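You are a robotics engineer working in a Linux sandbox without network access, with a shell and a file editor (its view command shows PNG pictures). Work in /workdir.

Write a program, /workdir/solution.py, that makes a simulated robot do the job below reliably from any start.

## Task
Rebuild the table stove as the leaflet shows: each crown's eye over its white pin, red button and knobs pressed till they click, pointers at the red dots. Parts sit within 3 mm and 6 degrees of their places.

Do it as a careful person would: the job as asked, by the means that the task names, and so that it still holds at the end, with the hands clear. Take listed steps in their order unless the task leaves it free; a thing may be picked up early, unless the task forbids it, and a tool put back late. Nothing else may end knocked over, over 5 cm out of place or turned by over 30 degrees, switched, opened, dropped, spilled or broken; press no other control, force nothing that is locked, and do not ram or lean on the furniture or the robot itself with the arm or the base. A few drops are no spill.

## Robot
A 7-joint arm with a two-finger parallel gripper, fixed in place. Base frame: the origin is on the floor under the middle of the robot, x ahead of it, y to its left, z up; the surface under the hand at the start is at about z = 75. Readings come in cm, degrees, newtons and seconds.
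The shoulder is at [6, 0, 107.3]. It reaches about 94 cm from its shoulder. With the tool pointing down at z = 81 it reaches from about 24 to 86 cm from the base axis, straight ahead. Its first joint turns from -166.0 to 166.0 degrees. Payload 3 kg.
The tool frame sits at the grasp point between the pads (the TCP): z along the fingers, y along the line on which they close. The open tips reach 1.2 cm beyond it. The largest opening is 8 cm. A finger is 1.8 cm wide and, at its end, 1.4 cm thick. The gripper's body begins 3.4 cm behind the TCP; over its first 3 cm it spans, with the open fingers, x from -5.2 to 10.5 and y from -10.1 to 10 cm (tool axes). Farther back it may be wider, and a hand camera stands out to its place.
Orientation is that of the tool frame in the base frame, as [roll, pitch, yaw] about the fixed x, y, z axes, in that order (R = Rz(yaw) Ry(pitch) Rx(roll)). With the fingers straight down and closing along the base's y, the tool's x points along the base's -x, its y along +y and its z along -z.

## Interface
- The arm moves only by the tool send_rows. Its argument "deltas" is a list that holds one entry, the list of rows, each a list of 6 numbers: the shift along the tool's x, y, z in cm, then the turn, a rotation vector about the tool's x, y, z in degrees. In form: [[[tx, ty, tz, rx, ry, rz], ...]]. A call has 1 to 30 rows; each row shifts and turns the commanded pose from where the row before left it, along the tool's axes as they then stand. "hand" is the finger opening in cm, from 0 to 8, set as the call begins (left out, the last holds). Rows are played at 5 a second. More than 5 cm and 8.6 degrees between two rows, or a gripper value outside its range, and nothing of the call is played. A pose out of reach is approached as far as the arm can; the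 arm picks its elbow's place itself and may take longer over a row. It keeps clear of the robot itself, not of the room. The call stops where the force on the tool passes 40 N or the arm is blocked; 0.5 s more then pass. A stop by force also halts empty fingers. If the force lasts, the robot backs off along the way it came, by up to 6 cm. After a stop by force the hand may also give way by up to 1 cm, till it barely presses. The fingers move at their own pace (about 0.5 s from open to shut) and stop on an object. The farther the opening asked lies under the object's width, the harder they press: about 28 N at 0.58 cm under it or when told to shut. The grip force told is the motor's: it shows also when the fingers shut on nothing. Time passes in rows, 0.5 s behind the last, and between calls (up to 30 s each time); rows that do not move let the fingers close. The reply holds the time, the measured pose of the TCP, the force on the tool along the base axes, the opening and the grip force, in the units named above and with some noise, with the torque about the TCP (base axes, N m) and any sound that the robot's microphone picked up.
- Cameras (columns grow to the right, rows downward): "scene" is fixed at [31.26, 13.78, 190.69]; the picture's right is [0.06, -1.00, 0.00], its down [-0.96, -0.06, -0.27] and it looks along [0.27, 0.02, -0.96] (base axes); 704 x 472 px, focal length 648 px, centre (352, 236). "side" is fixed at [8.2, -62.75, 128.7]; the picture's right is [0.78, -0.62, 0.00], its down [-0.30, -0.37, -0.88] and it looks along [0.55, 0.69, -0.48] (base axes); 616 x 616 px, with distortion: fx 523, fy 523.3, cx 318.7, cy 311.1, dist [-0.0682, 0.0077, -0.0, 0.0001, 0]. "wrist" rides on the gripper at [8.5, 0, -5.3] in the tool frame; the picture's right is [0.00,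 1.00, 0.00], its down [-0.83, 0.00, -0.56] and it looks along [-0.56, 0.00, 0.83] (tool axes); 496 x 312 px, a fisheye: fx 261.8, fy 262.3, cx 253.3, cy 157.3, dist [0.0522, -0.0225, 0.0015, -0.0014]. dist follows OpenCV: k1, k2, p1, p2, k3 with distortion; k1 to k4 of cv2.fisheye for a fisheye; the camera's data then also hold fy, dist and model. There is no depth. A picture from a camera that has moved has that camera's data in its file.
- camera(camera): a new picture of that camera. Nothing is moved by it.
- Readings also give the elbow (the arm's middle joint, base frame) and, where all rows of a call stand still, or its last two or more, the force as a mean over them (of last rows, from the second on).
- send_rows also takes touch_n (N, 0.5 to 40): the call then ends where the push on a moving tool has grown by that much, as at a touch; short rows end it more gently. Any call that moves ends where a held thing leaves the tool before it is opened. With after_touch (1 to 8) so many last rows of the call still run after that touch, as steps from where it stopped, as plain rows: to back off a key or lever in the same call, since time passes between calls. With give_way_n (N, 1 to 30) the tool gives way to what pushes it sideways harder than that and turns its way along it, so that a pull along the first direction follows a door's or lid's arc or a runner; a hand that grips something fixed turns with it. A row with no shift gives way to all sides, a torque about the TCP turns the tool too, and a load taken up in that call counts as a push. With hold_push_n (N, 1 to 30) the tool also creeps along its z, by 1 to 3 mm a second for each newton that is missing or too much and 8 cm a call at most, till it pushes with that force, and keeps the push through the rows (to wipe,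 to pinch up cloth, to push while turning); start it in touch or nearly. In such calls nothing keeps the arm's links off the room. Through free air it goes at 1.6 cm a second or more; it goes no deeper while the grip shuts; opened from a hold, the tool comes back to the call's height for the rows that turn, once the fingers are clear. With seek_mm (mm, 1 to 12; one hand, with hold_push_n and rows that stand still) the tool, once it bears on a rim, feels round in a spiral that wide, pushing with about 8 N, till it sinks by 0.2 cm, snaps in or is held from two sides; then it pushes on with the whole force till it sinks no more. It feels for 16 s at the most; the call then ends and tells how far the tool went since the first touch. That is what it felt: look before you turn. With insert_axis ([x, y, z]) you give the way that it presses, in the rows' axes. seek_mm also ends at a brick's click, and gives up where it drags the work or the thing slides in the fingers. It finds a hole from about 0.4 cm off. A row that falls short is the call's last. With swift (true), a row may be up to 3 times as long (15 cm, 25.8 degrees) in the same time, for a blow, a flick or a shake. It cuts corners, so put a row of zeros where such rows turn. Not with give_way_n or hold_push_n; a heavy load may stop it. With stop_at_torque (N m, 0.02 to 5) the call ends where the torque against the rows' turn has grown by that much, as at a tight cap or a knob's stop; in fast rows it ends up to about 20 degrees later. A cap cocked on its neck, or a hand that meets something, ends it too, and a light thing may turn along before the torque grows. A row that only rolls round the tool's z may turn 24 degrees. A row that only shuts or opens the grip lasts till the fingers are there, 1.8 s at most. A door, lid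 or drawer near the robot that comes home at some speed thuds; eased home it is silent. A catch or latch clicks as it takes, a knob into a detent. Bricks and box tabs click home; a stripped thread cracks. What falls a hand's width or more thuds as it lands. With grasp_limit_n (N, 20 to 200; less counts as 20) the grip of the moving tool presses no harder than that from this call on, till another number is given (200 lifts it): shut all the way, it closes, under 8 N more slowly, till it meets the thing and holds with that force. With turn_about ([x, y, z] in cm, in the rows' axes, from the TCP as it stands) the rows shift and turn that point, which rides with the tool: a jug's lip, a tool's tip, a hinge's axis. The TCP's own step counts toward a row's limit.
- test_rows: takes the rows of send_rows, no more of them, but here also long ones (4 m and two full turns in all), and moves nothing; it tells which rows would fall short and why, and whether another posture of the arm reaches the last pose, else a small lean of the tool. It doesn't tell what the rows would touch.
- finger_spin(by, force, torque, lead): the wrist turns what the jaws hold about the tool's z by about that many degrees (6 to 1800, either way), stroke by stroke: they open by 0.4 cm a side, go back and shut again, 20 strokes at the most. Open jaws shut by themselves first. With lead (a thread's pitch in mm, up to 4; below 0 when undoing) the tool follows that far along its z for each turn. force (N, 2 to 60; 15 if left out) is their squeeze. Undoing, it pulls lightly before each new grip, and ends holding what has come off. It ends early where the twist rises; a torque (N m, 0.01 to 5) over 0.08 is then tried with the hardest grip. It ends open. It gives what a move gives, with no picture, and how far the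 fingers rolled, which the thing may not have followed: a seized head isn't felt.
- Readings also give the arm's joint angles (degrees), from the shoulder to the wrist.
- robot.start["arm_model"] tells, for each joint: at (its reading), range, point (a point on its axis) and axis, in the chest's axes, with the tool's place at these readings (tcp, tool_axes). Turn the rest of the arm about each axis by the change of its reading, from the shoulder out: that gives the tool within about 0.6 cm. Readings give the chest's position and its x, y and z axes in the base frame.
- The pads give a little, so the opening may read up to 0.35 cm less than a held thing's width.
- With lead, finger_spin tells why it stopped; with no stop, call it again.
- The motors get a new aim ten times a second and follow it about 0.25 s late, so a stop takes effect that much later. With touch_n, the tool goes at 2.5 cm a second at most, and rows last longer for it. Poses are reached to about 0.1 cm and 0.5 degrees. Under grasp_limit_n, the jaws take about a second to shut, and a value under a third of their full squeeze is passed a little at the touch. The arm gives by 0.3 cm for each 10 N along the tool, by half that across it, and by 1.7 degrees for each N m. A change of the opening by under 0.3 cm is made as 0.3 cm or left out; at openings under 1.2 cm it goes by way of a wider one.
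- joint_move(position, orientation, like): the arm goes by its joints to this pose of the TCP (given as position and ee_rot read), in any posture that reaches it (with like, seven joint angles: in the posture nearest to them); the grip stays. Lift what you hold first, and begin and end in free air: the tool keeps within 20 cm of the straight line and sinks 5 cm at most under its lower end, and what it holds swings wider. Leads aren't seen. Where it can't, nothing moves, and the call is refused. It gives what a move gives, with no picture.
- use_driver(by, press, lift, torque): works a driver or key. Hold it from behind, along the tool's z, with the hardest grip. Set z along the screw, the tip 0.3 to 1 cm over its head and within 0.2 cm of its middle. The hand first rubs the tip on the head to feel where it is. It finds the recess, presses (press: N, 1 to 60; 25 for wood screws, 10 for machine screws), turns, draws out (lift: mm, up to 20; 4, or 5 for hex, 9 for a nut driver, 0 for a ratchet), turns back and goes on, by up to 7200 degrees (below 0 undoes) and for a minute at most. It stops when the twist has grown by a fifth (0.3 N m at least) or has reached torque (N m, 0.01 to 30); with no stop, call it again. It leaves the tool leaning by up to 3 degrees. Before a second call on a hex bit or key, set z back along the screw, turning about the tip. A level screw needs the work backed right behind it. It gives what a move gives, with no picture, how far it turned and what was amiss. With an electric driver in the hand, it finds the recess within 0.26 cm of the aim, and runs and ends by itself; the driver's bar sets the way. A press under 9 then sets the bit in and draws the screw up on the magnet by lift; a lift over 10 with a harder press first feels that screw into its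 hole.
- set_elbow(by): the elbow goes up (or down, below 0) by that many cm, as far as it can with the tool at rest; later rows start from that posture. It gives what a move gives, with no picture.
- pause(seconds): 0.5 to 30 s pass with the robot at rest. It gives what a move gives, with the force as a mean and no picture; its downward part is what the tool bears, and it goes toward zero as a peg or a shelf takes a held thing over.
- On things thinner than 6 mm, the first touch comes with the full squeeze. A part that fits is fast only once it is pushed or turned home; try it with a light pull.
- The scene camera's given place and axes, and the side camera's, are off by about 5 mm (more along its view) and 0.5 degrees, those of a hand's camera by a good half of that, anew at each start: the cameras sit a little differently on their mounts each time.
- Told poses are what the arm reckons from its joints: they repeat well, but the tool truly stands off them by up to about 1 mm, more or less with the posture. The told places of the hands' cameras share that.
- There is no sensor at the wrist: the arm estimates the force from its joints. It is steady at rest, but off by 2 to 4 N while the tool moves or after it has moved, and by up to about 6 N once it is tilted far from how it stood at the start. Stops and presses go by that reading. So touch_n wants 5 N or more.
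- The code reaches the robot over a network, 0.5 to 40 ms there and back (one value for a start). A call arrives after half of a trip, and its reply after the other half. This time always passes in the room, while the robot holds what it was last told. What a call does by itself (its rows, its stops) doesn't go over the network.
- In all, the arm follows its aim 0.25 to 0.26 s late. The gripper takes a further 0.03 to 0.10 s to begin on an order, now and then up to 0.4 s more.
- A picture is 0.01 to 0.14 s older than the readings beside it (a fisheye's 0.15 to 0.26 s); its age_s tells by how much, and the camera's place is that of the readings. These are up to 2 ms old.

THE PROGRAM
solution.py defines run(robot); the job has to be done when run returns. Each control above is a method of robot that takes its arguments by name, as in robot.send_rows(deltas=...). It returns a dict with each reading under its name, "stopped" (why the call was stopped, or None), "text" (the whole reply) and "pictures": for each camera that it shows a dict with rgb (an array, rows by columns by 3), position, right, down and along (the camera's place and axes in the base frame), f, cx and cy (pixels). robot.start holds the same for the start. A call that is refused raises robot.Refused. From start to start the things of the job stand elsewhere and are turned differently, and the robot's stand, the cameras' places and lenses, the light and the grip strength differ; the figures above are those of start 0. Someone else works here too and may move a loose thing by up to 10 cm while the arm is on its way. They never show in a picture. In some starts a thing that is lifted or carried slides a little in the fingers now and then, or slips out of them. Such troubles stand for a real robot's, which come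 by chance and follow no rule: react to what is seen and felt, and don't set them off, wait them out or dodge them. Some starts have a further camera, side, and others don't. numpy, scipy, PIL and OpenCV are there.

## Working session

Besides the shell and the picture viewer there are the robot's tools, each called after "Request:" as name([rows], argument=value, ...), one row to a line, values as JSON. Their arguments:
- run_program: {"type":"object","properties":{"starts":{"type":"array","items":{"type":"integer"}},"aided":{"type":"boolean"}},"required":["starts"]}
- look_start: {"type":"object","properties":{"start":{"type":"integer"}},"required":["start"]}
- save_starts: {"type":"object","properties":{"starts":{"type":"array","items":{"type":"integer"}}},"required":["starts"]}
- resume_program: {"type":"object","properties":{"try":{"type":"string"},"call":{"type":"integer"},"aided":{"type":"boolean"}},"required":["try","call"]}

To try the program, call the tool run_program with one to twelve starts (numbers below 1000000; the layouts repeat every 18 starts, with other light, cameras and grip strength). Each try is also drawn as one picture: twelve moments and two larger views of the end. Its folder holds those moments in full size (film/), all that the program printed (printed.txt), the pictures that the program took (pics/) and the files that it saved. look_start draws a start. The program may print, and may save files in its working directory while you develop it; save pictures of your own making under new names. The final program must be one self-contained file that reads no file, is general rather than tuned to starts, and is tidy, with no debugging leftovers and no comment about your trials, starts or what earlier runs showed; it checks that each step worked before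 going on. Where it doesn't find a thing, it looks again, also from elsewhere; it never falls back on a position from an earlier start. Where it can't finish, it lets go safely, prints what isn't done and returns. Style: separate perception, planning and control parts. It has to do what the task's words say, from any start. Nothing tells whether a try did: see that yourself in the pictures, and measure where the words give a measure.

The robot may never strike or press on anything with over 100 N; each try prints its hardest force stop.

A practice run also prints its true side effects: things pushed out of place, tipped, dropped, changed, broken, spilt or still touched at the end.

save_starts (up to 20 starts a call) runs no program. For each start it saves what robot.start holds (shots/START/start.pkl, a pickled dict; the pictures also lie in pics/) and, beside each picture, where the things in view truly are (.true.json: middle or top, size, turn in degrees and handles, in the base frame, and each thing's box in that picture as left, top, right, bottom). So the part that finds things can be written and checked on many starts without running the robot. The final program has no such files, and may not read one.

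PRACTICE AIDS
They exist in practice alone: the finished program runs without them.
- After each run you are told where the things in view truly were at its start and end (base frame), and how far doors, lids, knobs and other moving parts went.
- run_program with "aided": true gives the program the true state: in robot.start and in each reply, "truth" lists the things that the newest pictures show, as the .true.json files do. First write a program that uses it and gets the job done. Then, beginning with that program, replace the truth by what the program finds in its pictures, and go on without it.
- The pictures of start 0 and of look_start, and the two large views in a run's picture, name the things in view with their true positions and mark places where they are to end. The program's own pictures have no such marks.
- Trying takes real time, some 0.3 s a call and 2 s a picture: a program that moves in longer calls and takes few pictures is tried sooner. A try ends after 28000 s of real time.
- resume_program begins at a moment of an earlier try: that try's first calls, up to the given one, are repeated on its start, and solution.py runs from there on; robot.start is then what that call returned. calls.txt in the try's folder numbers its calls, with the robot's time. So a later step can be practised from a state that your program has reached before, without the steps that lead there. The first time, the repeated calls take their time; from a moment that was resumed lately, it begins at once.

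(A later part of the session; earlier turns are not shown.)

```bash
cd /workdir; cat src/e_planning.py
```

```text
# ============================================================================
# Planning: postures, clearances, viewpoints, grasps and paths
# ============================================================================

DOWN = pose(rotation=np.diag([-1.0, 1.0, -1.0]))
UPPER_ARM, FOREARM, FOREARM_KINK = 32.66, 39.28, 12.1
WRIST_BACK, WRIST_ASIDE, WRIST_RADIUS = 20.7, 8.8, 6.5
ROLL_LIMITS = (-209, 119)
TRAVEL_MARGIN, SAG = 1.5, 15
ROW_SHIFT, ROW_TURN = 4.0, 8.0
CARRY_SHIFT, DESCENT_SHIFT = 2.5, 1.2  # shorter rows with a part in the hand, and on the way down
HANGING_CLOTH = np.array([(0, 0, 20.0)])  # the hem of a pinched cloth, in the tool's frame


def penalty(value, limit, easy):
    """Nothing on the easy side, rising to 1 at the limit, and endless beyond it."""
    share = (value - easy) / (limit - easy)
    return math.inf if share > 1 else max(share, 0.0) ** 2


def lean_and_heading(tool):
    """Split the tool's orientation into a lean from the vertical and the heading of its camera."""
    axis = np.cross(-UP, tool[:3, 2])
    lean = unit(axis) * math.radians(angle_between(-UP, tool[:3, 2]))
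    return lean, yaw_of(twist(np.r_[0, 0, 0, -lean]) @ tool @ DOWN)


class Posture:
    """The arm with its elbow up and the tool at a given pose."""

    def __init__(self, shoulder, tool):
        axis = tool[:3, 2]
        flange = tool[:3, 3] - WRIST_BACK * axis
        outward = unit((flange - shoulder) * [1, 1, 0])
        aside = outward
        for _ in range(4):
            self.wrist = flange - WRIST_ASIDE * aside
            line = self.wrist - shoulder
            self.reach = np.linalg.norm(line)
            cosine = (self.reach ** 2 + FOREARM ** 2 - UPPER_ARM ** 2) / (2 * self.reach * FOREARM)
            pitch = math.asin(line[2] / self.reach) - math.acos(min(cosine, 1.0)) - math.radians(FOREARM_KINK)
            forearm = unit(line * [1, 1, 0]) * math.cos(pitch) + UP * math.sin(pitch)
            aside = unit(forearm - axis * (forearm @ axis))
        self.bend = angle_between(forearm, axis)
        self.swivel = angle_between(aside, outward - axis * (outward @ axis))
        roll = math.degrees(math.atan2(aside @ tool[:3, 1], -aside @ tool[:3, 0]))
        self.roll = wrap(roll - np.mean(ROLL_LIMITS)) + np.mean(ROLL_LIMITS)
        self.bearing = math.degrees(math.atan2(outward[1], outward[0]))
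        self.cost = (penalty(self.reach, 70.7, 68.0) + penalty(self.reach, 28, 36)
                     + penalty(self.bend, 14, 30) + penalty(self.swivel, 60, 25)
                     + penalty(self.roll, ROLL_LIMITS[0] + 10, ROLL_LIMITS[0] + 35)
                     + penalty(self.roll, ROLL_LIMITS[1] - 10, ROLL_LIMITS[1] - 35))


class Room:
    """What the hand has to keep clear of."""

    FENCE = Model([Box((-90, -25, -5), (-61, 60, 90)), Box((61, -25, -5), (90, 60, 90)),
                   Box((-90, 36, -5), (90, 60, 90))])

    def __init__(self, workplace, shoulder, *without):
        self.shoulder, self.board, self.stove = shoulder, workplace.board, workplace.stove
        self.bulky = [(TABLE, np.eye(4)), (STOVE_BODY, self.stove), (BOARD, self.board),
                      (self.FENCE, self.board), (LEAFLET, workplace.leaflet)]
        things = [carry(T, cloud_of(model, 0.7 if model is STOVE_BODY else 0.35))
                  for model, T in workplace.bodies(*without)]
        self.things = np.vstack(things)
        self.top = self.things[:, 2].max()
        self.clouds = [*things, carry(workplace.leaflet, cloud_of(LEAFLET, 1.0))]
        self.extents = [(cloud.min(0), cloud.max(0)) for cloud in self.clouds]

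    @staticmethod
    def cells(points):
        return tuple(np.clip(np.round(points[:, :2]).astype(int) + 120, 0, 240).T)

    def relief(self):
        """For each square centimetre, the height of the tallest thing near it."""
        heights = np.full((241, 241), TABLE_LEVEL + 3.5, np.float32)
        np.maximum.at(heights, self.cells(self.things), self.things[:, 2])
        return cv2.dilate(heights, np.ones((7, 7)))

    def rise_needed(self, points):
        """How far the points have to go up to pass over what is under them."""
        return (self.relief[self.cells(points)] + TRAVEL_MARGIN - points[:, 2]).max()

    def clearances(self, model, T):
        """Distances, up to 1.5 cm, between a model at pose T and each thing near it."""
        points = carry(T, cloud_of(model, 3.0))
        found = [body.distance(carry(inverse(B), points), 1.5).min() for body, B in self.bulky]
        low, high, back = points.min(0) - 1.5, points.max(0) + 1.5, inverse(T)
        for cloud, (least, most) in zip(self.clouds, self.extents):
            if (least < high).all() and (most > low).all():
                near = cloud[((cloud > low) & (cloud < high)).all(1)]
                found.append(model.distance(carry(back, near), 1.5).min(initial=1.5))
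        return found

    def arm_clearances(self, tool):
        wrist = Posture(self.shoulder, tool).wrist[None]
        return [*self.clearances(PALM, tool),
                *(body.distance(carry(inverse(B), wrist), 9)[0] - WRIST_RADIUS for body, B in self.bulky)]

    def is_free(self, tool, opening, margin):
        return min(self.arm_clearances(tool) + self.clearances(fingers(round(opening, 1)), tool)) > margin

    def cost(self, tool, opening, least=0.1):
        """Grows as the hand gets near things; the fingers may come as near as `least`."""
        cost = sum(penalty(c, 0.25, 1.2) for c in self.arm_clearances(tool))
        if cost < math.inf:
            cost += sum(penalty(c, least, 0.7) for c in self.clearances(fingers(round(opening, 1)), tool)) / 2
        return cost


def backed_off(tool, distance):
    """The tool drawn back as steeply as it can without moving across its fingers."""
    across = tool[:3, 1]
    return pose(unit(UP - across * across[2]) * distance) @ tool


def viewpoints(room, mount, point, distance, tilts, heading):
    """Tool poses from which the wrist camera looks at a point from different sides, one for each tilt."""
    stove_back = inverse(room.stove)
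    around = carry(stove_back, point + 2.0 * np.array([q[:3, 0] for q in QUARTERS]))
    aim = inverse(pose(carry(mount, (0, -1.0, distance))))
    chosen = []
    for wanted in tilts:
        options = []
        for azimuth, tilt in itertools.product(range(0, 360, 15), {wanted, wanted + 12, wanted + 24, wanted - 12}):
            tool = pose(point) @ turn("z", azimuth) @ turn("y", -tilt) @ DOWN @ aim
            apart = min([abs(wrap(azimuth - other)) for other, _ in chosen], default=180)
            cost = (Posture(room.shoulder, tool).cost + abs(tilt - wanted) / 20
                    + 3 * penalty(apart, 0, 90) + abs(wrap(azimuth - heading)) / 400)
            if cost < math.inf:
                cost += 4 * STOVE_BODY.hides(around, carry(stove_back @ tool, mount[:3, 3])).mean()
                options.append((cost, azimuth, tool))
        for _, azimuth, tool in sorted(options, key=lambda option: option[0]):
            if room.is_free(tool, 8.0, 1.4):
                chosen.append((azimuth, tool))
                heading = azimuth
                break
    return [tool for _, tool in chosen]


class Grasp(NamedTuple):
    """The tool's pose in a part's frame, as the fingers close and once the part hangs in them."""
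    take: np.ndarray
    hold: np.ndarray
    width: float
    opening: float
    cost: float


class Plan(NamedTuple):
    """A grasp, and the one of a part's twin poses that it is meant for."""
    grasp: Grasp
    source: np.ndarray


def pinch(frame, tip, tilt, width, gap_each_side, cost=0.0):
    """Pads that close along the frame's y on its z axis, the middle of their tips at height `tip`."""
    tool = frame @ shift(z=tip) @ turn("y", tilt) @ DOWN @ shift(z=-1.2)
    return Grasp(tool, tool, width, width + 2 * gap_each_side, cost + (tilt / 30) ** 2)


def ring_grasps():
    """Pinches on the sloping wall; once lifted, the wall lies flat against the pads."""
    for flip, (lean, tip, cost) in itertools.product((0, 180), ((15, 0.8, 0.0), (7, 0.72, 0.3), (0, 0.7, 0.6))):
        take = shift(0, -5.55, tip) @ turn("x", lean) @ turn("z", flip) @ DOWN @ shift(z=-1.2)
        hold = shift(0, -5.89, 1.86) @ turn("x", 29) @ turn("z", flip) @ DOWN
        yield Grasp(take, hold, 0.15, 2.2, cost)


def support_grasps():
    """Pinches on the corner of a post and its arm, best with the camera over the support."""
    for flip, tilt in itertools.product((0, 180), range(-36, 37, 6)):
        corner = QUARTERS[0] @ shift(6.55 + 0.015 * tilt * (1 if flip else -1)) @ turn("z", flip)
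        yield pinch(corner, 2.75 + abs(tilt) / 80, tilt, 0.68, 0.7, 1.0 if flip else 0.0)


def crown_grasps(kind):
    """Pinches across the crown, clear of its eye and best with the eye in the camera's sight."""
    eye = Model(kind.model.solids[1:]).skin(0.3)
    for angle, tilt in itertools.product(range(0, 360, 5), range(-36, 37, 4)):
        grasp = pinch(turn("z", angle), 1.15, tilt, 2 * kind.radius, 0.4, 0.3 * (0 < angle < 180))
        clearance = fingers(grasp.width).distance(carry(inverse(grasp.take), eye), 1.0).min()
        if clearance > 0.15:
            yield grasp._replace(cost=grasp.cost + penalty(clearance, 0.15, 0.7))


def lid_grasps(kind):
    return (pinch(np.eye(4), 0.78, tilt, 2 * kind.radius, 0.5) for tilt in range(-28, 29, 4))


def knob_grasps():
    """Pinches on the bar: across it or, failing that, along it."""
    for angle, tilt in itertools.product(range(0, 360, 90), range(-30, 31, 6)):
        across = angle % 180 == 90
        yield pinch(turn("z", angle), 1.55, tilt, 1.2 if across else 3.4, 0.6, 0.0 if across else 2.0)


def button_grasps():
    """Pinches across the button; the slanted ones also take it when it lies on its side."""
    return (pinch(np.eye(4), 0.5 + abs(tilt) / 120, tilt, 1.8, 0.6) for tilt in range(-48, 49, 6))


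def rim_of(kind):
    """The heights between which a part's core is widest."""
    core = kind.core.skin(0.35)
    heights = core[np.hypot(*core[:, :2].T) > kind.radius - 0.03, 2]
    return heights.min(), heights.max()


def shallow_grasps(kind):
    """Pinches on the top of a small part's rim, from any side; they serve to move it out of a tight place."""
    level = rim_of(kind)[1] - 0.6
    for angle, tilt in itertools.product(range(0, 360, 5) if kind.marks else [0], range(-42, 43, 6)):
        frame = turn("z", angle) @ shift(-np.clip(tilt / 30, -0.5, 0.5))
        yield pinch(frame, level + 0.9 * math.sin(math.radians(abs(tilt))), tilt, 2 * kind.radius, 0.35, 5.0)


def tumbled_grasps(kind):
    """Pinches across a small part that has tumbled, from any side; the nearer its top the better.

    A flat part is best taken with the camera towards its top, so that the hand can lean far to turn it over.
    The button may also be taken askew, as it turns between the pads.
    """
    waist, width = shift(z=np.mean(rim_of(kind))), 2 * kind.radius
    angles = range(0, 360, 10) if kind.marks else [0]
    swivels = range(-75, 91, 15) if kind is BUTTON else [0]
    for angle, tilt, swivel in itertools.product(angles, range(-180, 180, 6), swivels):
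        square = waist @ turn("z", angle) @ turn("y", tilt) @ DOWN
        askew = square @ turn("z", swivel)
        cost = 4 + abs(tilt - 25 * kind.flat) / 6 + (30 + abs(swivel) / 5 if swivel else 0)
        for aside, depth in ((0, 0.6), (0, 0.3), (0.45, 0.35), (-0.45, 0.35), (0.65, 0.2), (-0.65, 0.2)):
            offset = shift(aside, 0, depth - 1.2)
            yield Grasp(askew @ offset, square @ offset, width, width + (1.7 if swivel else 1.0),
                        cost + 2 * abs(aside) - depth)


def with_sidesteps(grasps):
    """The grasps, and the same with the pads moved sideways to get past something close by."""
    return [g._replace(take=g.take @ shift(x), hold=g.hold @ shift(x), cost=g.cost + 3 * abs(x))
            for g in grasps for x in (0, -0.35, 0.35)]


GRASPS = {RING: list(ring_grasps()), SUPPORT: list(support_grasps()),
          KNOB: with_sidesteps(knob_grasps()), BUTTON: with_sidesteps(button_grasps()),
          **{kind: list(crown_grasps(kind)) for kind in (LARGE_CROWN, SMALL_CROWN)},
          **{kind: with_sidesteps(lid_grasps(kind)) for kind in (LARGE_LID, SMALL_LID)}}


def twins(kind, T):
    """The poses in which a part looks as it does at T."""
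    return [T @ turn("z", angle) for angle in range(0, 360, kind.period or 10)]


def nearest_twin(kind, T, other):
    return min(twins(kind, T), key=lambda twin: gap(twin, other)[1])


def release_opening(grasp):
    return max(grasp.width + 0.9, 1.3)


def easiest(room, poses, grip, opening, bound=math.inf, least=0.1):
    """The cost of the easiest of a part's poses for a hand at `grip`, and that pose."""
    options = sorted(((Posture(room.shoulder, T @ grip).cost, T) for T in poses), key=lambda option: option[0])
    best = None
    for cost, T in options:
        if cost >= bound:
            break
        cost += room.cost(T @ grip, opening, least)
        if cost < bound:
            above = backed_off(T @ grip, 4.0)
            cost += room.cost(above, opening) + Posture(room.shoulder, above).cost
        if cost < bound:
            bound, best = cost, T
    return (math.inf, None) if best is None else (bound, best)


def plan_release(room, kind, targets, grasp, bound=math.inf):
    """The easiest of the target poses to let a part go in, and its cost."""
    least = -0.45 if kind is RING else 0.05
    return easiest(room, targets, grasp.hold, release_opening(grasp), bound, least)


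def can_hold(room, kind, poses, grasps):
    """Whether one of the grasps brings a part to one of the poses."""
    return any(plan_release(room, kind, poses, grasp)[1] is not None for grasp in grasps)


def plan_grasp(room, part, targets=None, shunned=(), least=0.1):
    """The easiest way to take a part and, if `targets` lists poses for its pose, to bring it to one of them."""
    kind, bound, best = part.kind, math.inf, None
    grasps, tumbled = GRASPS[kind], False
    if targets is None and not kind.wide:
        tumbled = lean_of(part.pose) > 25
        grasps = [*grasps, *(tumbled_grasps(kind) if tumbled else shallow_grasps(kind))]
    sources = np.array(twins(kind, part.pose))
    for grasp in sorted(grasps, key=lambda g: g.cost):
        if grasp.cost >= bound:
            break
        tools = sources @ grasp.take
        handy = (tools[:, 2, 2] < -0.5) & (np.abs(tools[:, 2, 1]) < (0.2 if tumbled else 0.7))
        poses = [T for T, tool in zip(sources[handy], tools[handy])
                 if not any(distance < 2 and angle < 12 for distance, angle in (gap(tool, s) for s in shunned))]
        cost, source = easiest(room, poses, grasp.take, grasp.opening, bound - grasp.cost, least)
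        if source is not None and targets is not None:
            cost += plan_release(room, kind, targets(source), grasp, bound - grasp.cost - cost)[0]
        if cost < math.inf:
            bound, best = grasp.cost + cost, Plan(grasp, source)
    return best


def free_spots(workplace, room, part):
    """Level, empty places in easy reach where a part can be set down, the nearest first."""
    rim = (part.kind.radius + 2) * np.array([T[:3, 0] for T in QUARTERS])
    taken, spots = np.vstack([room.things[::7], workplace.reserved]), []
    for spot in workplace.spots(3.0):
        levels, on_board = workplace.ground(spot + rim), carry(inverse(workplace.board), spot)
        if (np.ptp(levels) < 0.1 and 40 < np.linalg.norm((spot - room.shoulder)[:2]) < 68
                and -30 < on_board[1] < 10 and abs(on_board[0]) < 45):
            space = distance_to(taken, spot) - part.kind.radius
            if space > 3:
                crowding = 4 * max(0.0, 10 - space)
                spots.append((crowding + np.linalg.norm(spot - part.middle), shift(*spot[:2], levels[0])))
    return [spot for _, spot in sorted(spots, key=lambda entry: entry[0])]


def plan_set_down(room, kind, grasp, spots):
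    """The pose over one of the spots in which a held part is let go, as low and upright as can be.

    A flat part is not stood on its edge: it is let go so that it tips upright, or else stays upside down.
    """
    ways = itertools.product([lean for lean in range(0, 181, 10) if not (kind.flat and 70 < lean < 180)],
                             (0.0, 0.5, 1.2, 2.0, 3.0, 4.0))
    for lean, drop in sorted(ways, key=lambda way: way[0] + 15 * way[1]):
        leans = [twist(np.r_[0, 0, 0, grasp.hold[:3, 1] * math.radians(angle)]) for angle in (lean, -lean)]
        tipped = min(leans, key=lambda T: (T @ grasp.hold)[2, 2]) @ pose(-kind.middle)
        raised = shift(z=drop - carry(tipped, kind.cloud)[:, 2].min()) @ tipped
        for spot in spots:
            _, resting = plan_release(room, kind, [spot @ turn("z", yaw) @ raised for yaw in range(0, 360, 15)], grasp)
            if resting is not None:
                return resting
    return None


def place_at_edge(room, home):
    """A place about on the table's front edge, on the side of a cloth's home and in easy reach."""
    side = np.sign(carry(inverse(room.board), home)[0])
    places = (room.board @ shift(side * x, BOUNDS[0, 1], -BOARD_HEIGHT) for x in range(36, 48))
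    return min(places, key=lambda T: abs(distance_to(T[None, :3, 3], room.shoulder) - 55))


def hooked_on(edge):
    """The pose of a support that rests on an edge with two posts hanging down in front of it."""
    return edge @ shift(0, 3.8, -0.92) @ turn("x", 11)


def swing_to_trail(anchor, support, snag):
    """The turn about the vertical, in degrees, after which a support's cloth trails away from the edge."""
    x, y, _ = (snag - support) @ anchor[:3, :3]
    return math.degrees(math.atan2(x, y))


def grasps_under(cloth, support):
    """The tool's poses for those grasps of a support that a cloth is in the way of."""
    tools = (T @ grasp.take for T in twins(SUPPORT, support) for grasp in GRASPS[SUPPORT][::2])
    return [tool for tool in tools if distance_to(cloth, tool[:3, 3]) < 1.5]


def lane_between(workplace, start, end):
    """The points of the table that a cloth may sweep on its way."""
    line = np.linspace(start, end, 30)
    return np.array([spot for spot in workplace.spots(2.0) if distance_to(line, spot) < 19])


def reaching_out(room, point, heading=None):
    """The tool at a point, leaning in or out no more than it should; by default its camera is on the far side."""
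    bearing = math.degrees(math.atan2(point[1] - room.shoulder[1], point[0] - room.shoulder[0]))
    swivel = turn("z", 180 if heading is None else heading - bearing)
    tools = {lean: pose(point) @ turn("z", bearing) @ turn("y", -lean) @ swivel @ DOWN for lean in range(-15, 61, 3)}
    costs = {lean: Posture(room.shoulder, tool).cost + abs(lean) / 15 for lean, tool in tools.items()}
    return next((tools[lean] for lean in sorted(costs, key=costs.get)
                 if costs[lean] + room.cost(tools[lean], 0.0, -1) < math.inf), None)


def first_in_reach(room, points, level):
    """The tool at a level over the first of the points that it reaches."""
    tools = (reaching_out(room, (x, y, level)) for x, y, _ in points)
    return next((tool for tool in tools if tool is not None), None)


def pull_direction(room, support, snag):
    """The level direction of a pull on a snag that neither swings a hooked support nor slides it along the edge."""
    return unit((snag - support + 30 * room.board[:3, 1]) * [1, 1, 0])


def plan_pinch(room, support, snag, cloth):
    """The tool's pose that pinches a cloth well inside its hem, about 9 cm behind its snag."""
    way = pull_direction(room, support, snag)
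    around = np.array([(np.linalg.norm(cloth - point, axis=1) < 2.5).mean() for point in cloth])
    costs = (np.linalg.norm(cloth - snag - 9 * way, axis=1) + 15 * (1 - around / around.max())
             + 5 * np.maximum(5.5 - (cloth - snag) @ way, 0))
    x, y, _ = cloth[np.argmin(costs)]
    return reaching_out(room, (x, y, TABLE_LEVEL + 2.0), yaw_of(room.board) + 90)


def plan_pull(room, support, snag, pinch):
    """The waypoints in reach of a slightly rising pull that starts with enough slack to wind the cloth."""
    way, first = pull_direction(room, support, snag), max(distance_to(snag[None], pinch) - 4, 5)
    points = ((*(snag + way * (first + far))[:2], TABLE_LEVEL + 2.9 + 0.13 * far) for far in np.arange(0, 24, 2.6))
    return list(itertools.takewhile(lambda tool: tool is not None, (reaching_out(room, point) for point in points)))


def plan_cloth_pickup(room, heap):
    """The tool's pose that pinches a cloth as near to its middle as the arm reaches."""
    points = np.linspace(heap.mean(0), heap.mean(0) + 6 * unit((room.shoulder - heap.mean(0)) * [1, 1, 0]), 7)
    return first_in_reach(room, [point for point in points if distance_to(heap, point) < 2], TABLE_LEVEL + 3.2)


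def plan_cloth_release(room, start, home):
    """The tool's pose that lays a cloth down nearest to its home; it lands beyond the leaning fingers."""
    aim = home + 3.5 * unit((room.shoulder - home) * [1, 1, 0])
    return first_in_reach(room, np.linspace(aim, start, 40), TABLE_LEVEL + 4.5)


def rake_stroke(workplace, cloth, home):
    """The poses of a support that pushes a cloth home, two posts ahead and dipped to the ground."""
    way = (home - cloth.mean(0)) * [1, 1, 0]
    along = (cloth - home) @ unit(way)
    facing = turn("z", math.degrees(math.atan2(way[1], way[0]))) @ turn("y", 7)
    poses = []
    for front in np.arange(np.percentile(along, 2) - 3, 0, 0.7):
        T = pose(home + unit(way) * (front - 5.3)) @ facing
        points = carry(T, SUPPORT.cloud)
        ground = np.max([workplace.ground(points + unit(way) * ahead) for ahead in (-1, 0, 1)], axis=0)
        poses.append(shift(z=0.25 + (ground - points[:, 2]).max()) @ T)
        if np.maximum(along, front + 3.5).mean() > 0:
            break
    return poses


def plan_stroke(room, stroke, grasp):
    """The tool's poses along as much of a held support's stroke as is in reach."""
    for count in range(len(stroke), 4, -1):
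        _, end = plan_release(room, SUPPORT, twins(SUPPORT, stroke[count - 1]), grasp)
        if end is not None:
            return [T @ inverse(stroke[count - 1]) @ end @ grasp.hold for T in stroke[:count]]
    return None


def straight(start, goal, step=ROW_SHIFT, step_turn=ROW_TURN):
    """Poses along a straight line, one for each row."""
    distance, angle = gap(start, goal)
    count = max(1, math.ceil(distance / step - 0.05), math.ceil(angle / step_turn - 0.05))
    return [blend(start, goal, (k + 1) / count) for k in range(count)]


def sweep(shoulder, start, roll, goal, step=ROW_SHIFT):
    """Poses from start to goal that turn the hand the way round that its last joint allows."""
    (lean0, heading0), (lean1, heading1) = lean_and_heading(start), lean_and_heading(goal)
    first, last = Posture(shoulder, start), Posture(shoulder, goal)
    wanted = wrap(last.bearing - first.bearing) - (last.roll - roll)
    swing = wanted + wrap(heading1 - heading0 - wanted)
    angle = abs(swing) + math.degrees(np.linalg.norm(lean1 - lean0))
    count = max(1, math.ceil(gap(start, goal)[0] / step), math.ceil(angle / ROW_TURN))
    return [twist(np.r_[start[:3, 3] + s * (goal[:3, 3] - start[:3, 3]), lean0 + s * (lean1 - lean0)])
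            @ turn("z", heading0 + s * swing) @ DOWN for s in np.arange(1, count + 1) / count]


def through(poses, step):
    """Poses along straight lines from each of the given ones to the next."""
    return [T for A, B in zip(poses, poses[1:]) for T in straight(A, B, step)]


def load_of(kind, grasp):
    """The points of a held part in the tool's frame, as it hangs and as it may sag between the pads."""
    points = carry(inverse(grasp.hold), cloud_of(kind.model, 1.0))
    return np.vstack([carry(turn("y", angle), points) for angle in (-SAG, 0, SAG)])


def route(room, start, roll, goal, opening, load=None):
    """Legs that rise, cross over what is in the way and come down to the goal; None if there is no way.

    `load` holds the points of a held part in the tool's frame.  The empty hand crosses above
    everything; a part is carried slowly and no higher than it needs to be.
    """
    hand = [cloud_of(PALM, 3.0), cloud_of(fingers(round(opening, 1)), 3.0)]
    points = np.vstack(hand if load is None else [*hand, load])
    step = ROW_SHIFT if load is None else CARRY_SHIFT
    direct, hub = [start, *sweep(room.shoulder, start, roll, goal, 0.9 * step)], carry(room.board, (0, -10, 0))
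    bulge = np.sqrt(np.abs(np.sin(np.linspace(0, np.pi, len(direct)))))
    for extra, detour in itertools.product((0, 8), (0, 0.25, 0.5, 0.9)):
        path = [shift(*(detour * share * (hub - T[:3, 3])[:2])) @ T for T, share in zip(direct, bulge)]
        levels = np.array([T[2, 3] + room.rise_needed(carry(T, points)) for T in path])
        if load is None:
            levels = np.maximum(levels, [room.top + TRAVEL_MARGIN - (points @ T[2, :3]).min() for T in path])
        levels = np.minimum(np.maximum.accumulate(levels), np.maximum.accumulate(levels[::-1])[::-1])
        levels = maximum_filter1d(levels, 3) + extra
        path = [shift(z=max(0.0, level - T[2, 3])) @ T for T, level in zip(path, levels)]
        reaches = np.array([Posture(room.shoulder, T).reach for T in path])
        in_reach = (reaches > min(27, reaches[0] - 1, reaches[-1] - 1)) & (reaches < 71.2)
        if in_reach[1:-1].all() and all(room.is_free(T, opening, 0.8) for T in path[1:-1]):
            legs = [straight(start, path[0], step), through(path, step), straight(path[-1], goal, DESCENT_SHIFT)]
            return [leg for leg, begin in zip(legs, (start, path[0], path[-1])) if max(gap(begin, leg[-1])) > 0.3]
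    return None


def drawn_in(bearing, roll=0.0):
    """A pose high and near to the robot, clear of everything on the table."""
    return turn("z", bearing) @ shift(44, 0, 112) @ turn("z", -roll) @ DOWN
```

```bash
cd /workdir; cat src/g_task.py
```

```text
# ============================================================================
# The job: look, take, carry, seat and check each part in turn
# ============================================================================

STEPS, SETBACKS = 30, 5  # how many steps a part may take, and how often the same setback may befall it
PULLS, RETURNS = 7, 5  # how often a caught cloth is pulled at, and how often it is then moved towards its place
ENTRY = {RING: 0.5, LARGE_CROWN: 0.9, SMALL_CROWN: 0.9, LARGE_LID: 0.7, SMALL_LID: 0.7,
         SUPPORT: 0.7, KNOB: 1.4, BUTTON: 1.0}  # height over its seat at which a part begins to engage
CLICKING = (KNOB, BUTTON)
AT_A_GLANCE, ON_CLOSE_LOOK, ON_INSPECTION = (0.26, 0.28, 3.5), (0.32, 0.38, 5.0), (0.4, 0.6, 6.0)


def misplacement(part, stove):
    """How far a part is off its seat: sideways (cm), upwards at its rim (cm) and in turn (degrees)."""
    error = inverse(stove @ part.seat) @ part.pose
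    height = error[2, 3] + part.kind.radius * math.sin(math.radians(min(lean_of(error), 90)))
    twisted = abs(wrap(yaw_of(error), part.kind.period)) if part.kind.period else 0.0
    return np.array([math.hypot(*carry(error, part.kind.middle)[:2]), height, twisted])


class Job:
    def __init__(self, robot):
        self.arm = Arm(robot)
        self.cameras = Cameras(robot, self.arm)
        self.place = Workplace()
        self.first_view = View(robot.start["pictures"]["scene"])
        self.held = self.grasp = self.goal = self.tangle = None
        self.shunned, self.side, self.disturbed, self.cloth_astray = [], -1, False, False

    # ---- getting about ------------------------------------------------------

    def room(self, *without):
        return Room(self.place, self.arm.shoulder, self.held, *without)

    def travel(self, goal, load=None):
        if self.arm.elbow_drift > (75 if self.held else 48):
            self.arm.draw_in(Posture(self.arm.shoulder, self.arm.pose).bearing)
        if self.held:
            load = load_of(self.held.kind, self.grasp)
        legs = route(self.room(), self.arm.pose, self.arm.roll, goal, self.arm.width, load)
        if legs is None:
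            raise Setback("there is no free way")
        for leg in legs:
            try:
                self.arm.follow(leg)
            finally:
                self.check_grip()

    def park(self):
        """Move the arm out of the scene camera's sight."""
        if self.place.board is None:
            ahead = carry(self.first_view.frame, (0, 0, 110))
            self.arm.draw_in(math.degrees(math.atan2(ahead[1], ahead[0])) + 75 * self.side)
        else:
            self.travel(drawn_in(yaw_of(self.place.board) + 90 + 65 * self.side))

    # ---- looking -------------------------------------------------------------

    def views_of(self, point, distance, tilts):
        """Wrist pictures of a point from different sides, as far as the arm gets there."""
        self.arm.grip(8.0)
        views = []
        for tool in viewpoints(self.room(), self.cameras.mount, point, distance, tilts, self.arm.heading):
            self.travel(tool)
            views.append(self.cameras.wrist())
        return views

    def read_furniture(self, view, stove):
        """Note the stove, the board and the leaflet as a scene picture shows them."""
        board = find_board(view, stove)
        if board.score < CREDIBLE and self.place.board is None:
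            raise Setback("the board is not to be seen")
        if board.score >= CREDIBLE:
            self.place.board = board.pose
        self.place.move_stove(stove)
        leaflet = find_leaflet(view, self.place.board)
        self.place.leaflet = leaflet.pose if leaflet.score > CREDIBLE else leaflet_stand(self.place.board)

    def get_bearings(self):
        """Find the stove, then calibrate both cameras on it."""
        view = self.first_view
        for _ in range(4):
            try:
                stove = find_stove(view)
                if stove.score < CREDIBLE:
                    raise Setback("the stove is not to be seen")
                self.read_furniture(view, stove.pose)
                self.calibrate_wrist_camera()
                self.calibrate_scene_camera()
                return
            except Setback as setback:
                print(f"Looking again: {setback}.")
                self.park()
                self.side = -self.side
                view = self.cameras.view("scene")
        raise Setback("the stove was not found")

    def calibrate_wrist_camera(self):
        views = self.views_of(self.place.stove[:3, 3], 25, (0, -20, 20, 0, 20, -20))
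        if len(views) < 3:
            raise Setback("the stove is out of reach")
        rough = best_fits(FITTINGS, [self.place.stove], views, 3.0, leeway(1, 1, 1, 2, 2, 3), 2, reaches=COARSE)[0]
        stove, correction = calibrate(views, rough.pose)
        if min(rate(FITTINGS, stove, [view]) for view in views) < CREDIBLE:
            raise Setback("the stove is not where it was seen")
        self.cameras.corrections["wrist"] = correction
        self.place.move_stove(stove)

    def calibrate_scene_camera(self):
        self.park()
        view, stove = self.cameras.view("scene"), self.place.stove
        seen = best_fits(FITTINGS, [stove], [view], 2.5, leeway(2, 2, 1.5, 0.01, 0.01, 1))[0]
        if seen.score < CREDIBLE:
            raise Setback("the stove is not where it was seen")
        view.place(stove @ inverse(seen.pose) @ view.frame)
        self.cameras.corrections["scene"] = inverse(view.told) @ view.frame
        self.read_furniture(view, stove)
        self.place.take_stock(view)

    def survey(self):
        """Look over the whole table again; returns the picture."""
        self.park()
        view = self.cameras.view("scene")
        masked = [view.behind(self.place.seated_bodies())]
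        if fit(FITTINGS, self.place.stove, masked, leeway(0.1, 0.1, 0.1, 0.1, 0.1, 0.2), least=0.2).score < CONVINCING:
            self.find_moved_stove(view)
        self.read_furniture(view, self.place.stove)
        self.place.take_stock(view)
        return view

    def find_moved_stove(self, view):
        self.place.move_stove(find_stove(view, self.place.seated_solids()).pose)
        if not self.track_stove(self.views_of(self.place.stove[:3, 3], 30, (0, 0))):
            raise Setback("the stove is not to be seen")

    def track_stove(self, views, about=np.eye(4)):
        """Measure the stove anew, most exactly around a place on it; False if it isn't there."""
        if not views:
            return False
        views = [view.behind(self.place.part_bodies()) for view in views]
        slack = leeway(0.15, 0.15, *((0.1, 0.15, 0.15) if len(views) > 1 else (0.01, 0.02, 0.02)), 0.3)
        found = fit(FITTINGS, self.place.stove, views, slack, about, least=0.1)
        if found.score < CONVINCING:
            found = by_score([found, *best_fits(FITTINGS, [self.place.stove], views, 2.0, leeway(1, 1, 0.4, 2, 2, 3),
                                                about=about, reaches=COARSE, least=0.1)])[0]
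        if found.score >= CREDIBLE:
            self.place.move_stove(found.pose)
        return found.score >= CREDIBLE

    def track_board(self, views, point):
        """Measure the board anew, most exactly around a point."""
        views = [view.behind(self.place.bodies()) for view in views]
        found = fit(BOARD, self.place.board, views, leeway(0.1, 0.1, 0.002, 0.002, 0.002, 0.1),
                    pose(carry(inverse(self.place.board), point)), least=0.05)
        if found.score > CONVINCING:
            self.place.board = found.pose

    def examine(self, part, point):
        """Look closely at a point, from further sides if it is in doubt how the part lies; True if it is there."""
        kind, views = part.kind, []
        least = DOUBTFUL if self.maybe_caught(part) else CREDIBLE
        for tilts in ((0, 0), (-12, -12, -12)):
            views += self.views_of(point, 17 + kind.radius, tilts)
            if not views:
                return False
            self.track_board(views, point)
            masked = [view.behind(self.place.fixed_bodies(part)) for view in views]
            found = find_near(part, point, masked, self.place)
            middle = carry(found.pose, kind.middle)
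            if found.score < least or np.linalg.norm(middle - point) > 7 or self.place.is_taken(part, middle):
                return False
            self.place.note(part, found.pose)
            if (hole_seen(found.pose, masked) if kind is BUTTON else marks_seen(kind, found.pose, masked)) > CREDIBLE:
                break
            point = middle
        within = kind.radius + (0.3 if self.tangle else -0.7)
        part.on_cloth = kind is SUPPORT and any(
            find_cloth(view, self.place, part.middle, within) is not None for view in views)
        return True

    def maybe_caught(self, part):
        return self.tangle is not None and part.kind is SUPPORT

    def search_views(self, nearby):
        """Pictures of some likely points, then of the whole table: from either side and with the wrist camera."""
        for point in nearby:
            yield from self.views_of(point, 38, (0,))
        yield self.survey()
        self.side = -self.side
        yield self.survey()
        for spot in sorted(self.place.spots(27), key=lambda point: np.linalg.norm(point - self.place.stove[:3, 3])):
            yield from self.views_of(spot, 38, (0,))

    def locate(self, part):
        """Find a loose part: where it was last seen, else wherever a picture suggests; True if found."""
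        nearby, tried = [], []
        if part.pose is not None:
            if self.examine(part, part.middle):
                return True
            if self.maybe_caught(part):  # then its mate won't do in its stead
                nearby = [part.middle, self.tangle.cloth]
                tried = [mate.middle for mate in self.place.mates(part) if mate.pose is not None]
        part.pose = None
        for view in self.search_views(nearby):
            fresh = distinct([*tried, *self.place.candidates(part, view)], 2.0)[len(tried):]
            for point in fresh[:2]:
                tried.append(point)
                if self.examine(part, point):
                    return True
        part.pose = None
        return self.examine(part, carry(self.place.stove @ part.seat, part.kind.middle))

    # ---- taking and holding ----------------------------------------------------

    def approach(self, part, plan):
        """Bring the hand over a part and look once more; False if it lies otherwise than planned."""
        grasp, source = plan
        self.arm.grip(grasp.opening)
        self.travel(backed_off(source @ grasp.take, 4.0))
        view = self.cameras.wrist().behind(self.place.fixed_bodies(part))
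        found = refit(part.kind, source, [view], leeway(0.12, 0.12, 0.05, 0.4, 0.4, 0.6), grasp.take)
        if found.score < DOUBTFUL:
            raise Setback("it is no longer where it was")
        part.pose = found.pose
        return gap(found.pose, source)[1] < 6

    def take(self, part, targets=None, least=0.1, barred=()):
        """Pick up a part so that it can be brought to one of its targets; False if there is no way."""
        for _ in range(3):
            plan = plan_grasp(self.room(part), part, targets, [*self.shunned, *barred], least)
            if plan is None:
                return False
            if self.approach(part, plan):
                self.close_on(part, plan.grasp)
                self.lift(4.5)
                return True
        raise Setback("it is not clear how it lies")

    def close_on(self, part, grasp):
        goal = part.pose @ grasp.take
        self.arm.settle(backed_off(goal, 2.4))
        for _ in range(2):
            way = goal[:3, 3] - self.arm.pose[:3, 3]
            if np.linalg.norm(way) > 0.25:
                self.arm.feel(way, 0.25, TOUCH_FORCE + 1)
        if gap(self.arm.pose, goal)[0] > 0.35:
            self.shunned.append(goal)
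            raise Setback("the hand met something on its way down")
        self.arm.grip(0.0)
        if self.arm.empty or abs(self.arm.width - grasp.width) > (0.8 if part.kind.wide else 0.4):
            raise Setback("the fingers did not close on it")
        self.held, self.grasp, self.shunned = part, grasp, []

    def lift(self, height):
        part = self.held
        stopped = self.arm.feel(height * (part.pose[:3, 2] if lean_of(part.pose) < 5 else UP), 0.5, 2 * TOUCH_FORCE)
        self.check_grip()
        if stopped:
            self.release()
            raise Setback("it does not come away")
        part.clicked = False

    def check_grip(self):
        """Notice a part that has left the fingers; it is first looked for under the hand."""
        if self.held and (self.arm.empty or self.arm.width < self.grasp.width - 0.9):
            self.held.pose = self.place.flat_on_ground(self.arm.pose @ inverse(self.grasp.hold))
            self.held, self.disturbed = None, True
            raise Setback("it slipped out of the fingers")

    def look_at_hand(self):
        """Measure how the part sits in the fingers; returns the picture."""
        view = self.cameras.wrist()
        self.check_grip()
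        found = find_in_hand(self.held.kind, self.arm.pose, self.grasp.hold, view)
        if found.score < FAINT:
            raise Setback("it does not sit in the fingers as it should")
        self.held.pose = found.pose
        self.grasp = self.grasp._replace(hold=inverse(found.pose) @ self.arm.pose)
        return view

    def release(self):
        """Open the fingers where they are and draw them clear."""
        self.held.pose, self.held = self.arm.pose @ inverse(self.grasp.hold), None
        self.arm.grip(release_opening(self.grasp))
        self.arm.follow(straight(self.arm.pose, backed_off(self.arm.pose, 5.5), 1.2))

    def lower_to(self, resting):
        """Carry the held part over a pose, lower it till it touches and let it go."""
        self.travel(shift(z=3.0) @ resting @ self.grasp.hold)
        idle = self.arm.rest()
        self.arm.feel(-UP * 3.2, 0.2)
        self.check_grip()
        self.arm.ease(-UP, idle)
        self.release()

    def set_down(self):
        """Stand the held part on a free spot."""
        part, room = self.held, self.room()
        part.pose = self.arm.pose @ inverse(self.grasp.hold)
        resting = plan_set_down(room, part.kind, self.grasp, free_spots(self.place, room, part)[:16:4])
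        if resting is None:
            raise Setback("there is no place to set it down")
        self.lower_to(resting)
        part.pose = self.place.flat_on_ground(part.pose)

    def let_go(self):
        """Get back to an empty, open hand above the work."""
        try:
            self.check_grip()
            if self.held:
                self.disturbed = True
                self.arm.play(straight(self.arm.pose, shift(z=2.5) @ self.arm.pose, 1.0))
                self.set_down()
< truncated lines 314-347 >
...f.look_at_hand()], part.seat):
                raise Setback("the stove is not where it was seen")
            distance, angle = gap(self.arm.pose, self.over_seat(part, height))
            if distance < 0.3 and angle < 2:
                return
            if gap(planned, self.grasp.hold)[1] > 8 and not can_hold(self.room(), part.kind, [self.goal], [self.grasp]):
                self.bring_to_seat(part)
            else:
                self.arm.settle(self.over_seat(part, height), DESCENT_SHIFT)

    def insert(self, part):
        """Lower the part into its seat by touch; True if it went home."""
        self.arm.settle(self.over_seat(part, ENTRY[part.kind] + 0.3))
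        down, home = -self.place.stove[:3, 2], self.over_seat(part, 0.0)[:3, 3]
        idle, self.arm.clicks = self.arm.rest(), 0

        def way_left():
            return (home - self.arm.pose[:3, 3]) @ down

        for force in (TOUCH_FORCE, TOUCH_FORCE + 1):
            if way_left() > 0.2:
                self.arm.feel(down * (way_left() + 0.2), 0.1, force)
        self.check_grip()
        if way_left() > 0.4 and not part.kind.wide:
            self.arm.seek(down)
            self.check_grip()
        done = way_left() < (0.33 if part.kind.wide else 0.4)
        if done and part.kind in CLICKING:
            self.arm.press_until_click(down, idle)
            done = part.clicked = self.arm.clicks > 0
        self.arm.ease(down, idle)
        return done

    def seat(self, part):
        self.look_at_hand()
        self.bring_to_seat(part)
        for _ in range(4):
            self.line_up(part)
            if self.insert(part):
                self.release()
                return
            self.arm.feel(self.place.stove[:3, 2], 0.4, 2 * TOUCH_FORCE)
            self.arm.settle(self.over_seat(part, ENTRY[part.kind] + 0.7), DESCENT_SHIFT)
        raise Setback("it does not go into its seat")

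    # ---- checking ----------------------------------------------------------------

    def sits_well(self, part, views, limits):
        """Judge from pictures whether a part is on its seat, its marks included."""
        kind, views = part.kind, [view.behind(self.place.bodies(part)) for view in views]
        found = fit_turn(kind, self.place.stove @ part.seat, views, ON_SEAT, pose(kind.middle), 0.15)
        if (found.score < CREDIBLE or marks_seen(kind, found.pose, views) < FAINT
                or wrong_side_up(kind, found.pose, views)):
            return False
        part.pose = found.pose
        return bool((misplacement(part, self.place.stove) < limits).all())

    def passes_close_look(self, part, limits):
        middle = carry(self.place.stove @ part.seat, part.kind.middle)
        views = self.views_of(middle, 17 + part.kind.radius, (0, 0, 0))
        return self.track_stove(views, part.seat) and self.sits_well(part, views, limits)

    def is_home(self, part):
        """Whether a part that counts as loose is on its seat after all, as when it fell onto it."""
        near = (misplacement(part, self.place.stove) < 2 * np.array(ON_CLOSE_LOOK)).all()
        return near and (part.clicked or part.kind not in CLICKING) and self.passes_close_look(part, ON_CLOSE_LOOK)

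    def verify(self, part):
        """Check the seating from where the hand is and, in doubt, from more sides."""
        self.arm.grip(8.0)
        views = [self.cameras.wrist()]
        return (self.track_stove(views, part.seat) and self.sits_well(part, views, AT_A_GLANCE)
                or self.passes_close_look(part, ON_CLOSE_LOOK))

    def inspect(self):
        """Look the stove over; a part that no longer sits right counts as loose again."""
        for _ in range(2):
            views = self.views_of(self.place.stove[:3, 3], 28, (0, 0, 0))
            if self.track_stove(views):
                break
            self.survey()
        else:
            raise Setback("the stove is not to be seen")
        for part in reversed(self.place.parts):
            if part.seated and share_in_sight(part.kind.model, part.pose,
                                              [view.behind(self.place.bodies(part)) for view in views]) > 0.3:
                part.seated = self.sits_well(part, views, ON_INSPECTION) or self.passes_close_look(part, ON_INSPECTION)
        self.disturbed = False

    # ---- a cloth that clings to a pan support --------------------------------------

    def look_at_cloth(self, point):
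        """The points covered by the cloth near a point, from a picture that has it in the middle."""
        cloth = None
        for tilt in (12, 0, 24):
            for view in self.views_of(point, 48, (tilt,)):
                cloth = find_cloth(view, self.place, point, 35)
            if cloth is not None:
                if np.linalg.norm(cloth.mean(0) - point) < 7:
                    break
                point = cloth.mean(0)
        if cloth is None:
            raise Setback("the cloth is not to be seen")
        return cloth

    def gauge_heap(self, cloth):
        """Points spread through the bulk of the cloth just looked at, from two pictures side by side."""
        views = [self.cameras.wrist()]
        self.travel(min((self.arm.pose @ shift(y=y) for y in (-12, 12)),
                        key=lambda tool: Posture(self.arm.shoulder, tool).reach))
        return find_heap(cloth, [*views, self.cameras.wrist()], self.place)

    def find_anchor(self, home):
        """Measure the table's front edge; returns the pose of a support that is hooked on it."""
        guess = place_at_edge(self.room(), home)
        views = self.views_of(guess[:3, 3], 25, (0, 0))
        if not views or (edge := find_table_edge(views, guess)).score < CONVINCING:
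            raise Setback("the table's edge is not to be seen")
        return hooked_on(edge.pose)

    def clear_lane(self, part):
        self.place.reserved = lane = lane_between(self.place, self.tangle.anchor[:3, 3], self.tangle.home)
        for other in self.place.parts:
            if (other is not part and not other.seated and other.pose is not None
                    and distance_to(lane, other.middle) < other.kind.radius + 1 and self.locate(other)):
                self.move_aside(other)

    def drag(self, part, cloth, goal, swing):
        """Move a support with its cloth to a pose, or as far as one grasp allows, turning it by about `swing`."""
        way, covered = part.pose[:3, 3] - goal[:3, 3], grasps_under(cloth, part.pose)
        for share, spare in [(0, 0), *itertools.product((0.25, 0.45, 0.65), (0, -45, 45, -90, 90))]:
            stop = self.place.flat_on_ground(pose(share * way) @ goal) if share else goal

            def targets(source, stop=stop, spare=spare):
                return [nearest_twin(SUPPORT, stop, turn("z", swing) @ source) @ turn("z", spare)]

            if self.take(part, targets, barred=covered):
                self.look_at_hand()
                self.lower_to(*targets(part.pose))
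                return
        raise Setback("no grasp is in reach")

    def untangle(self, part):
        """The next step in freeing a support: hook it on the table's edge, or pull the cloth off it there."""
        cloth = self.look_at_cloth(part.middle)
        if self.tangle is None:
            home = self.gauge_heap(cloth).mean(0)
            self.tangle = Tangle(home, part.pose, self.find_anchor(home))
        tangle, snag = self.tangle, find_snag(part.middle, cloth)
        swing = swing_to_trail(tangle.anchor, part.middle, snag)
        if tangle.pulls == PULLS:
            self.drag(part, cloth, tangle.origin, swing)
            raise Impasse(f"a cloth is caught fast on the {part.name}")
        self.clear_lane(part)
        hooked = nearest_twin(SUPPORT, tangle.anchor, part.pose)
        aside, inwards, _ = carry(inverse(tangle.anchor), part.pose[:3, 3])
        if abs(aside) < 4 and abs(inwards) < 1.5 and gap(part.pose, hooked)[1] < 15 and abs(swing) < 55:
            self.pinch_cloth(plan_pinch(self.room(part), part.middle, snag, cloth))
            self.pull_cloth(plan_pull(self.room(part), part.middle, snag, self.arm.pose[:3, 3]))
        else:
            self.drag(part, cloth, tangle.anchor, swing)

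    def pinch_cloth(self, tool):
        if tool is None:
            raise Setback("the cloth is out of reach")
        self.arm.grip(7.0)
        self.travel(shift(z=5) @ tool)
        self.arm.feel(-UP * 7.5, 0.3, TOUCH_FORCE + 1)
        self.arm.pinch_up()
        if self.arm.empty:
            raise Setback("the fingers did not close on the cloth")

    def drop_cloth(self):
        self.tangle.cloth = self.arm.pose[:3, 3]
        self.arm.grip(5.0)
        self.arm.rise_to(self.arm.pose[2, 3] + 8)

    def pull_cloth(self, pull):
        """Wind the pinched cloth round the fingers, pull it slowly through the waypoints and unwind it."""
        arm = self.arm
        if len(pull) < 3:
            raise Setback("there is no room to pull the cloth")
        self.tangle.pulls += 1
        arm.play(straight(arm.pose, pose(pull[0][:3, 3], arm.pose[:3, :3]), 1.0))
        unwound = arm.roll
        arm.play(sweep(arm.shoulder, arm.pose, arm.roll, pull[0]))
        arm.tug(through(pull, 0.2), len(through(pull[:6], 0.2)))
        arm.play([shift(z=2 * s) @ arm.pose @ turn("z", s * (unwound - arm.roll)) for s in np.linspace(0, 1, 30)])
        self.drop_cloth()

    def put_cloth_back(self, part):
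        """The next step in bringing the freed cloth home: in the fingers, or with the support as a rake."""
        tangle = self.tangle
        self.place.reserved = cloth = self.look_at_cloth(tangle.cloth)
        heap = self.gauge_heap(cloth)
        middle = tangle.cloth = heap.mean(0)
        stray = distance_to(middle[None], tangle.home)
        if stray < 1.6 + 0.5 * tangle.returns or tangle.returns == RETURNS:
            self.tangle, self.disturbed = None, True
            self.cloth_astray |= bool(stray > 5)
            return
        tangle.returns += 1
        room = self.room()
        pinch, goal = plan_cloth_pickup(room, heap), plan_cloth_release(room, middle, tangle.home)
        in_reach = pinch is not None and goal is not None
        if not (in_reach and gap(pinch, goal)[0] > 8) and self.rake(part, rake_stroke(self.place, heap, tangle.home)):
            return
        if in_reach and stray > 3.2:
            self.pinch_cloth(pinch)
            self.travel(goal, HANGING_CLOTH)
            self.drop_cloth()
        else:
            tangle.returns = RETURNS

    def rake(self, part, stroke):
        """Take the support along as much of a stroke as the arm reaches; False if that is too little."""
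        if not (can_hold(self.room(part), SUPPORT, twins(SUPPORT, stroke[0]), GRASPS[SUPPORT]) and any(
                self.take(part, lambda _, end=end: twins(SUPPORT, end)) for end in stroke[:len(stroke) // 2:-2])):
            return False
        self.look_at_hand()
        if tools := plan_stroke(self.room(), stroke, self.grasp):
            self.travel(tools[0])
            self.arm.play(tools, touch_n=2 * TOUCH_FORCE)
            self.arm.follow(through([self.arm.pose, shift(z=3) @ self.arm.pose, shift(z=3) @ tools[0]], 1.2))
            self.check_grip()
        self.set_down()
        return True

    # ---- the leaflet's steps -----------------------------------------------------

    def move_aside(self, part, least=0.1):
        """Stand a part upright on a free spot; False if there is no way to take it."""
        if not self.take(part, least=least):
            return False
        self.set_down()
        return True

    def make_room(self, part):
        """For a part that can't be seated from where it lies: move it, or else what hems it in."""
        if self.move_aside(part):
            return
        for other in self.place.neighbours(part):
            if plan_grasp(self.room(part, other), part, shunned=self.shunned):
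                if self.locate(other) and self.move_aside(other):
                    return
        self.shunned = []
        if not self.move_aside(part, least=-0.3):
            raise Setback("no grasp is in reach")

    def uncover(self, part):
        """For a crown that is not to be seen: move its lid aside if that stands raised; True if it did."""
        lid = self.place.lid_of(part)
        if lid is None or not self.locate(lid) or lid.pose[2, 3] < self.place.ground(lid.middle) + 0.8:
            return False
        self.place.reserved = lid.middle[None]
        return self.move_aside(lid)

    def advance(self, part):
        """Seat a part, or do what has to be done first."""
        found = self.locate(part)
        part.seated = found and self.is_home(part)
        if self.disturbed:
            self.inspect()
        if part is not self.next_part():
            return
        for other in self.place.in_the_way(part):
            other.seated = False
            if self.locate(other) and self.place.on_stove(other.middle):
                self.make_room(other)
                return
        if not found:
            if not self.uncover(part):
                raise Setback("it is not to be seen")
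        elif part.on_cloth:
            self.untangle(part)
        elif self.tangle and part.kind is SUPPORT:
            self.put_cloth_back(part)
        elif self.take(part, lambda _: self.seats(part)):
            self.seat(part)
            part.seated = self.verify(part)
            if not part.seated:
                self.disturbed = True
                raise Setback("it does not sit right")
        else:
            self.make_room(part)

    def next_part(self):
        return next((part for part in self.place.parts if not part.seated), None)

    def rebuild(self):
        self.get_bearings()
        steps, setbacks = collections.Counter(), collections.Counter()
        while max(steps.values(), default=0) < STEPS and max(setbacks.values(), default=0) < SETBACKS:
            part = self.next_part()
            steps[part] += 1
            try:
                if part is None:
                    self.inspect()
                    if self.next_part() is None:
                        return
                else:
                    self.advance(part)
            except Setback as setback:
                print(f"The {part.name if part else 'last look'}: {setback}.")
                setbacks[part, str(setback)] += 1
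                self.let_go()
        raise Impasse("too many attempts have failed")

    def undone(self):
        undone = [f"the {part.name} is not on its seat" for part in self.place.parts if not part.seated]
        return undone + (["a cloth is not back in its place"] if self.tangle or self.cloth_astray else [])


def run(robot):
    job = Job(robot)
    try:
        job.rebuild()
        job.park()
    except (Setback, Impasse, robot.Refused) as setback:
        print(f"Stopped: {setback}.")
        job.let_go()
    undone = job.undone()
    print(f"Not done: {'; '.join(undone)}." if undone else "The stove is rebuilt.")
```

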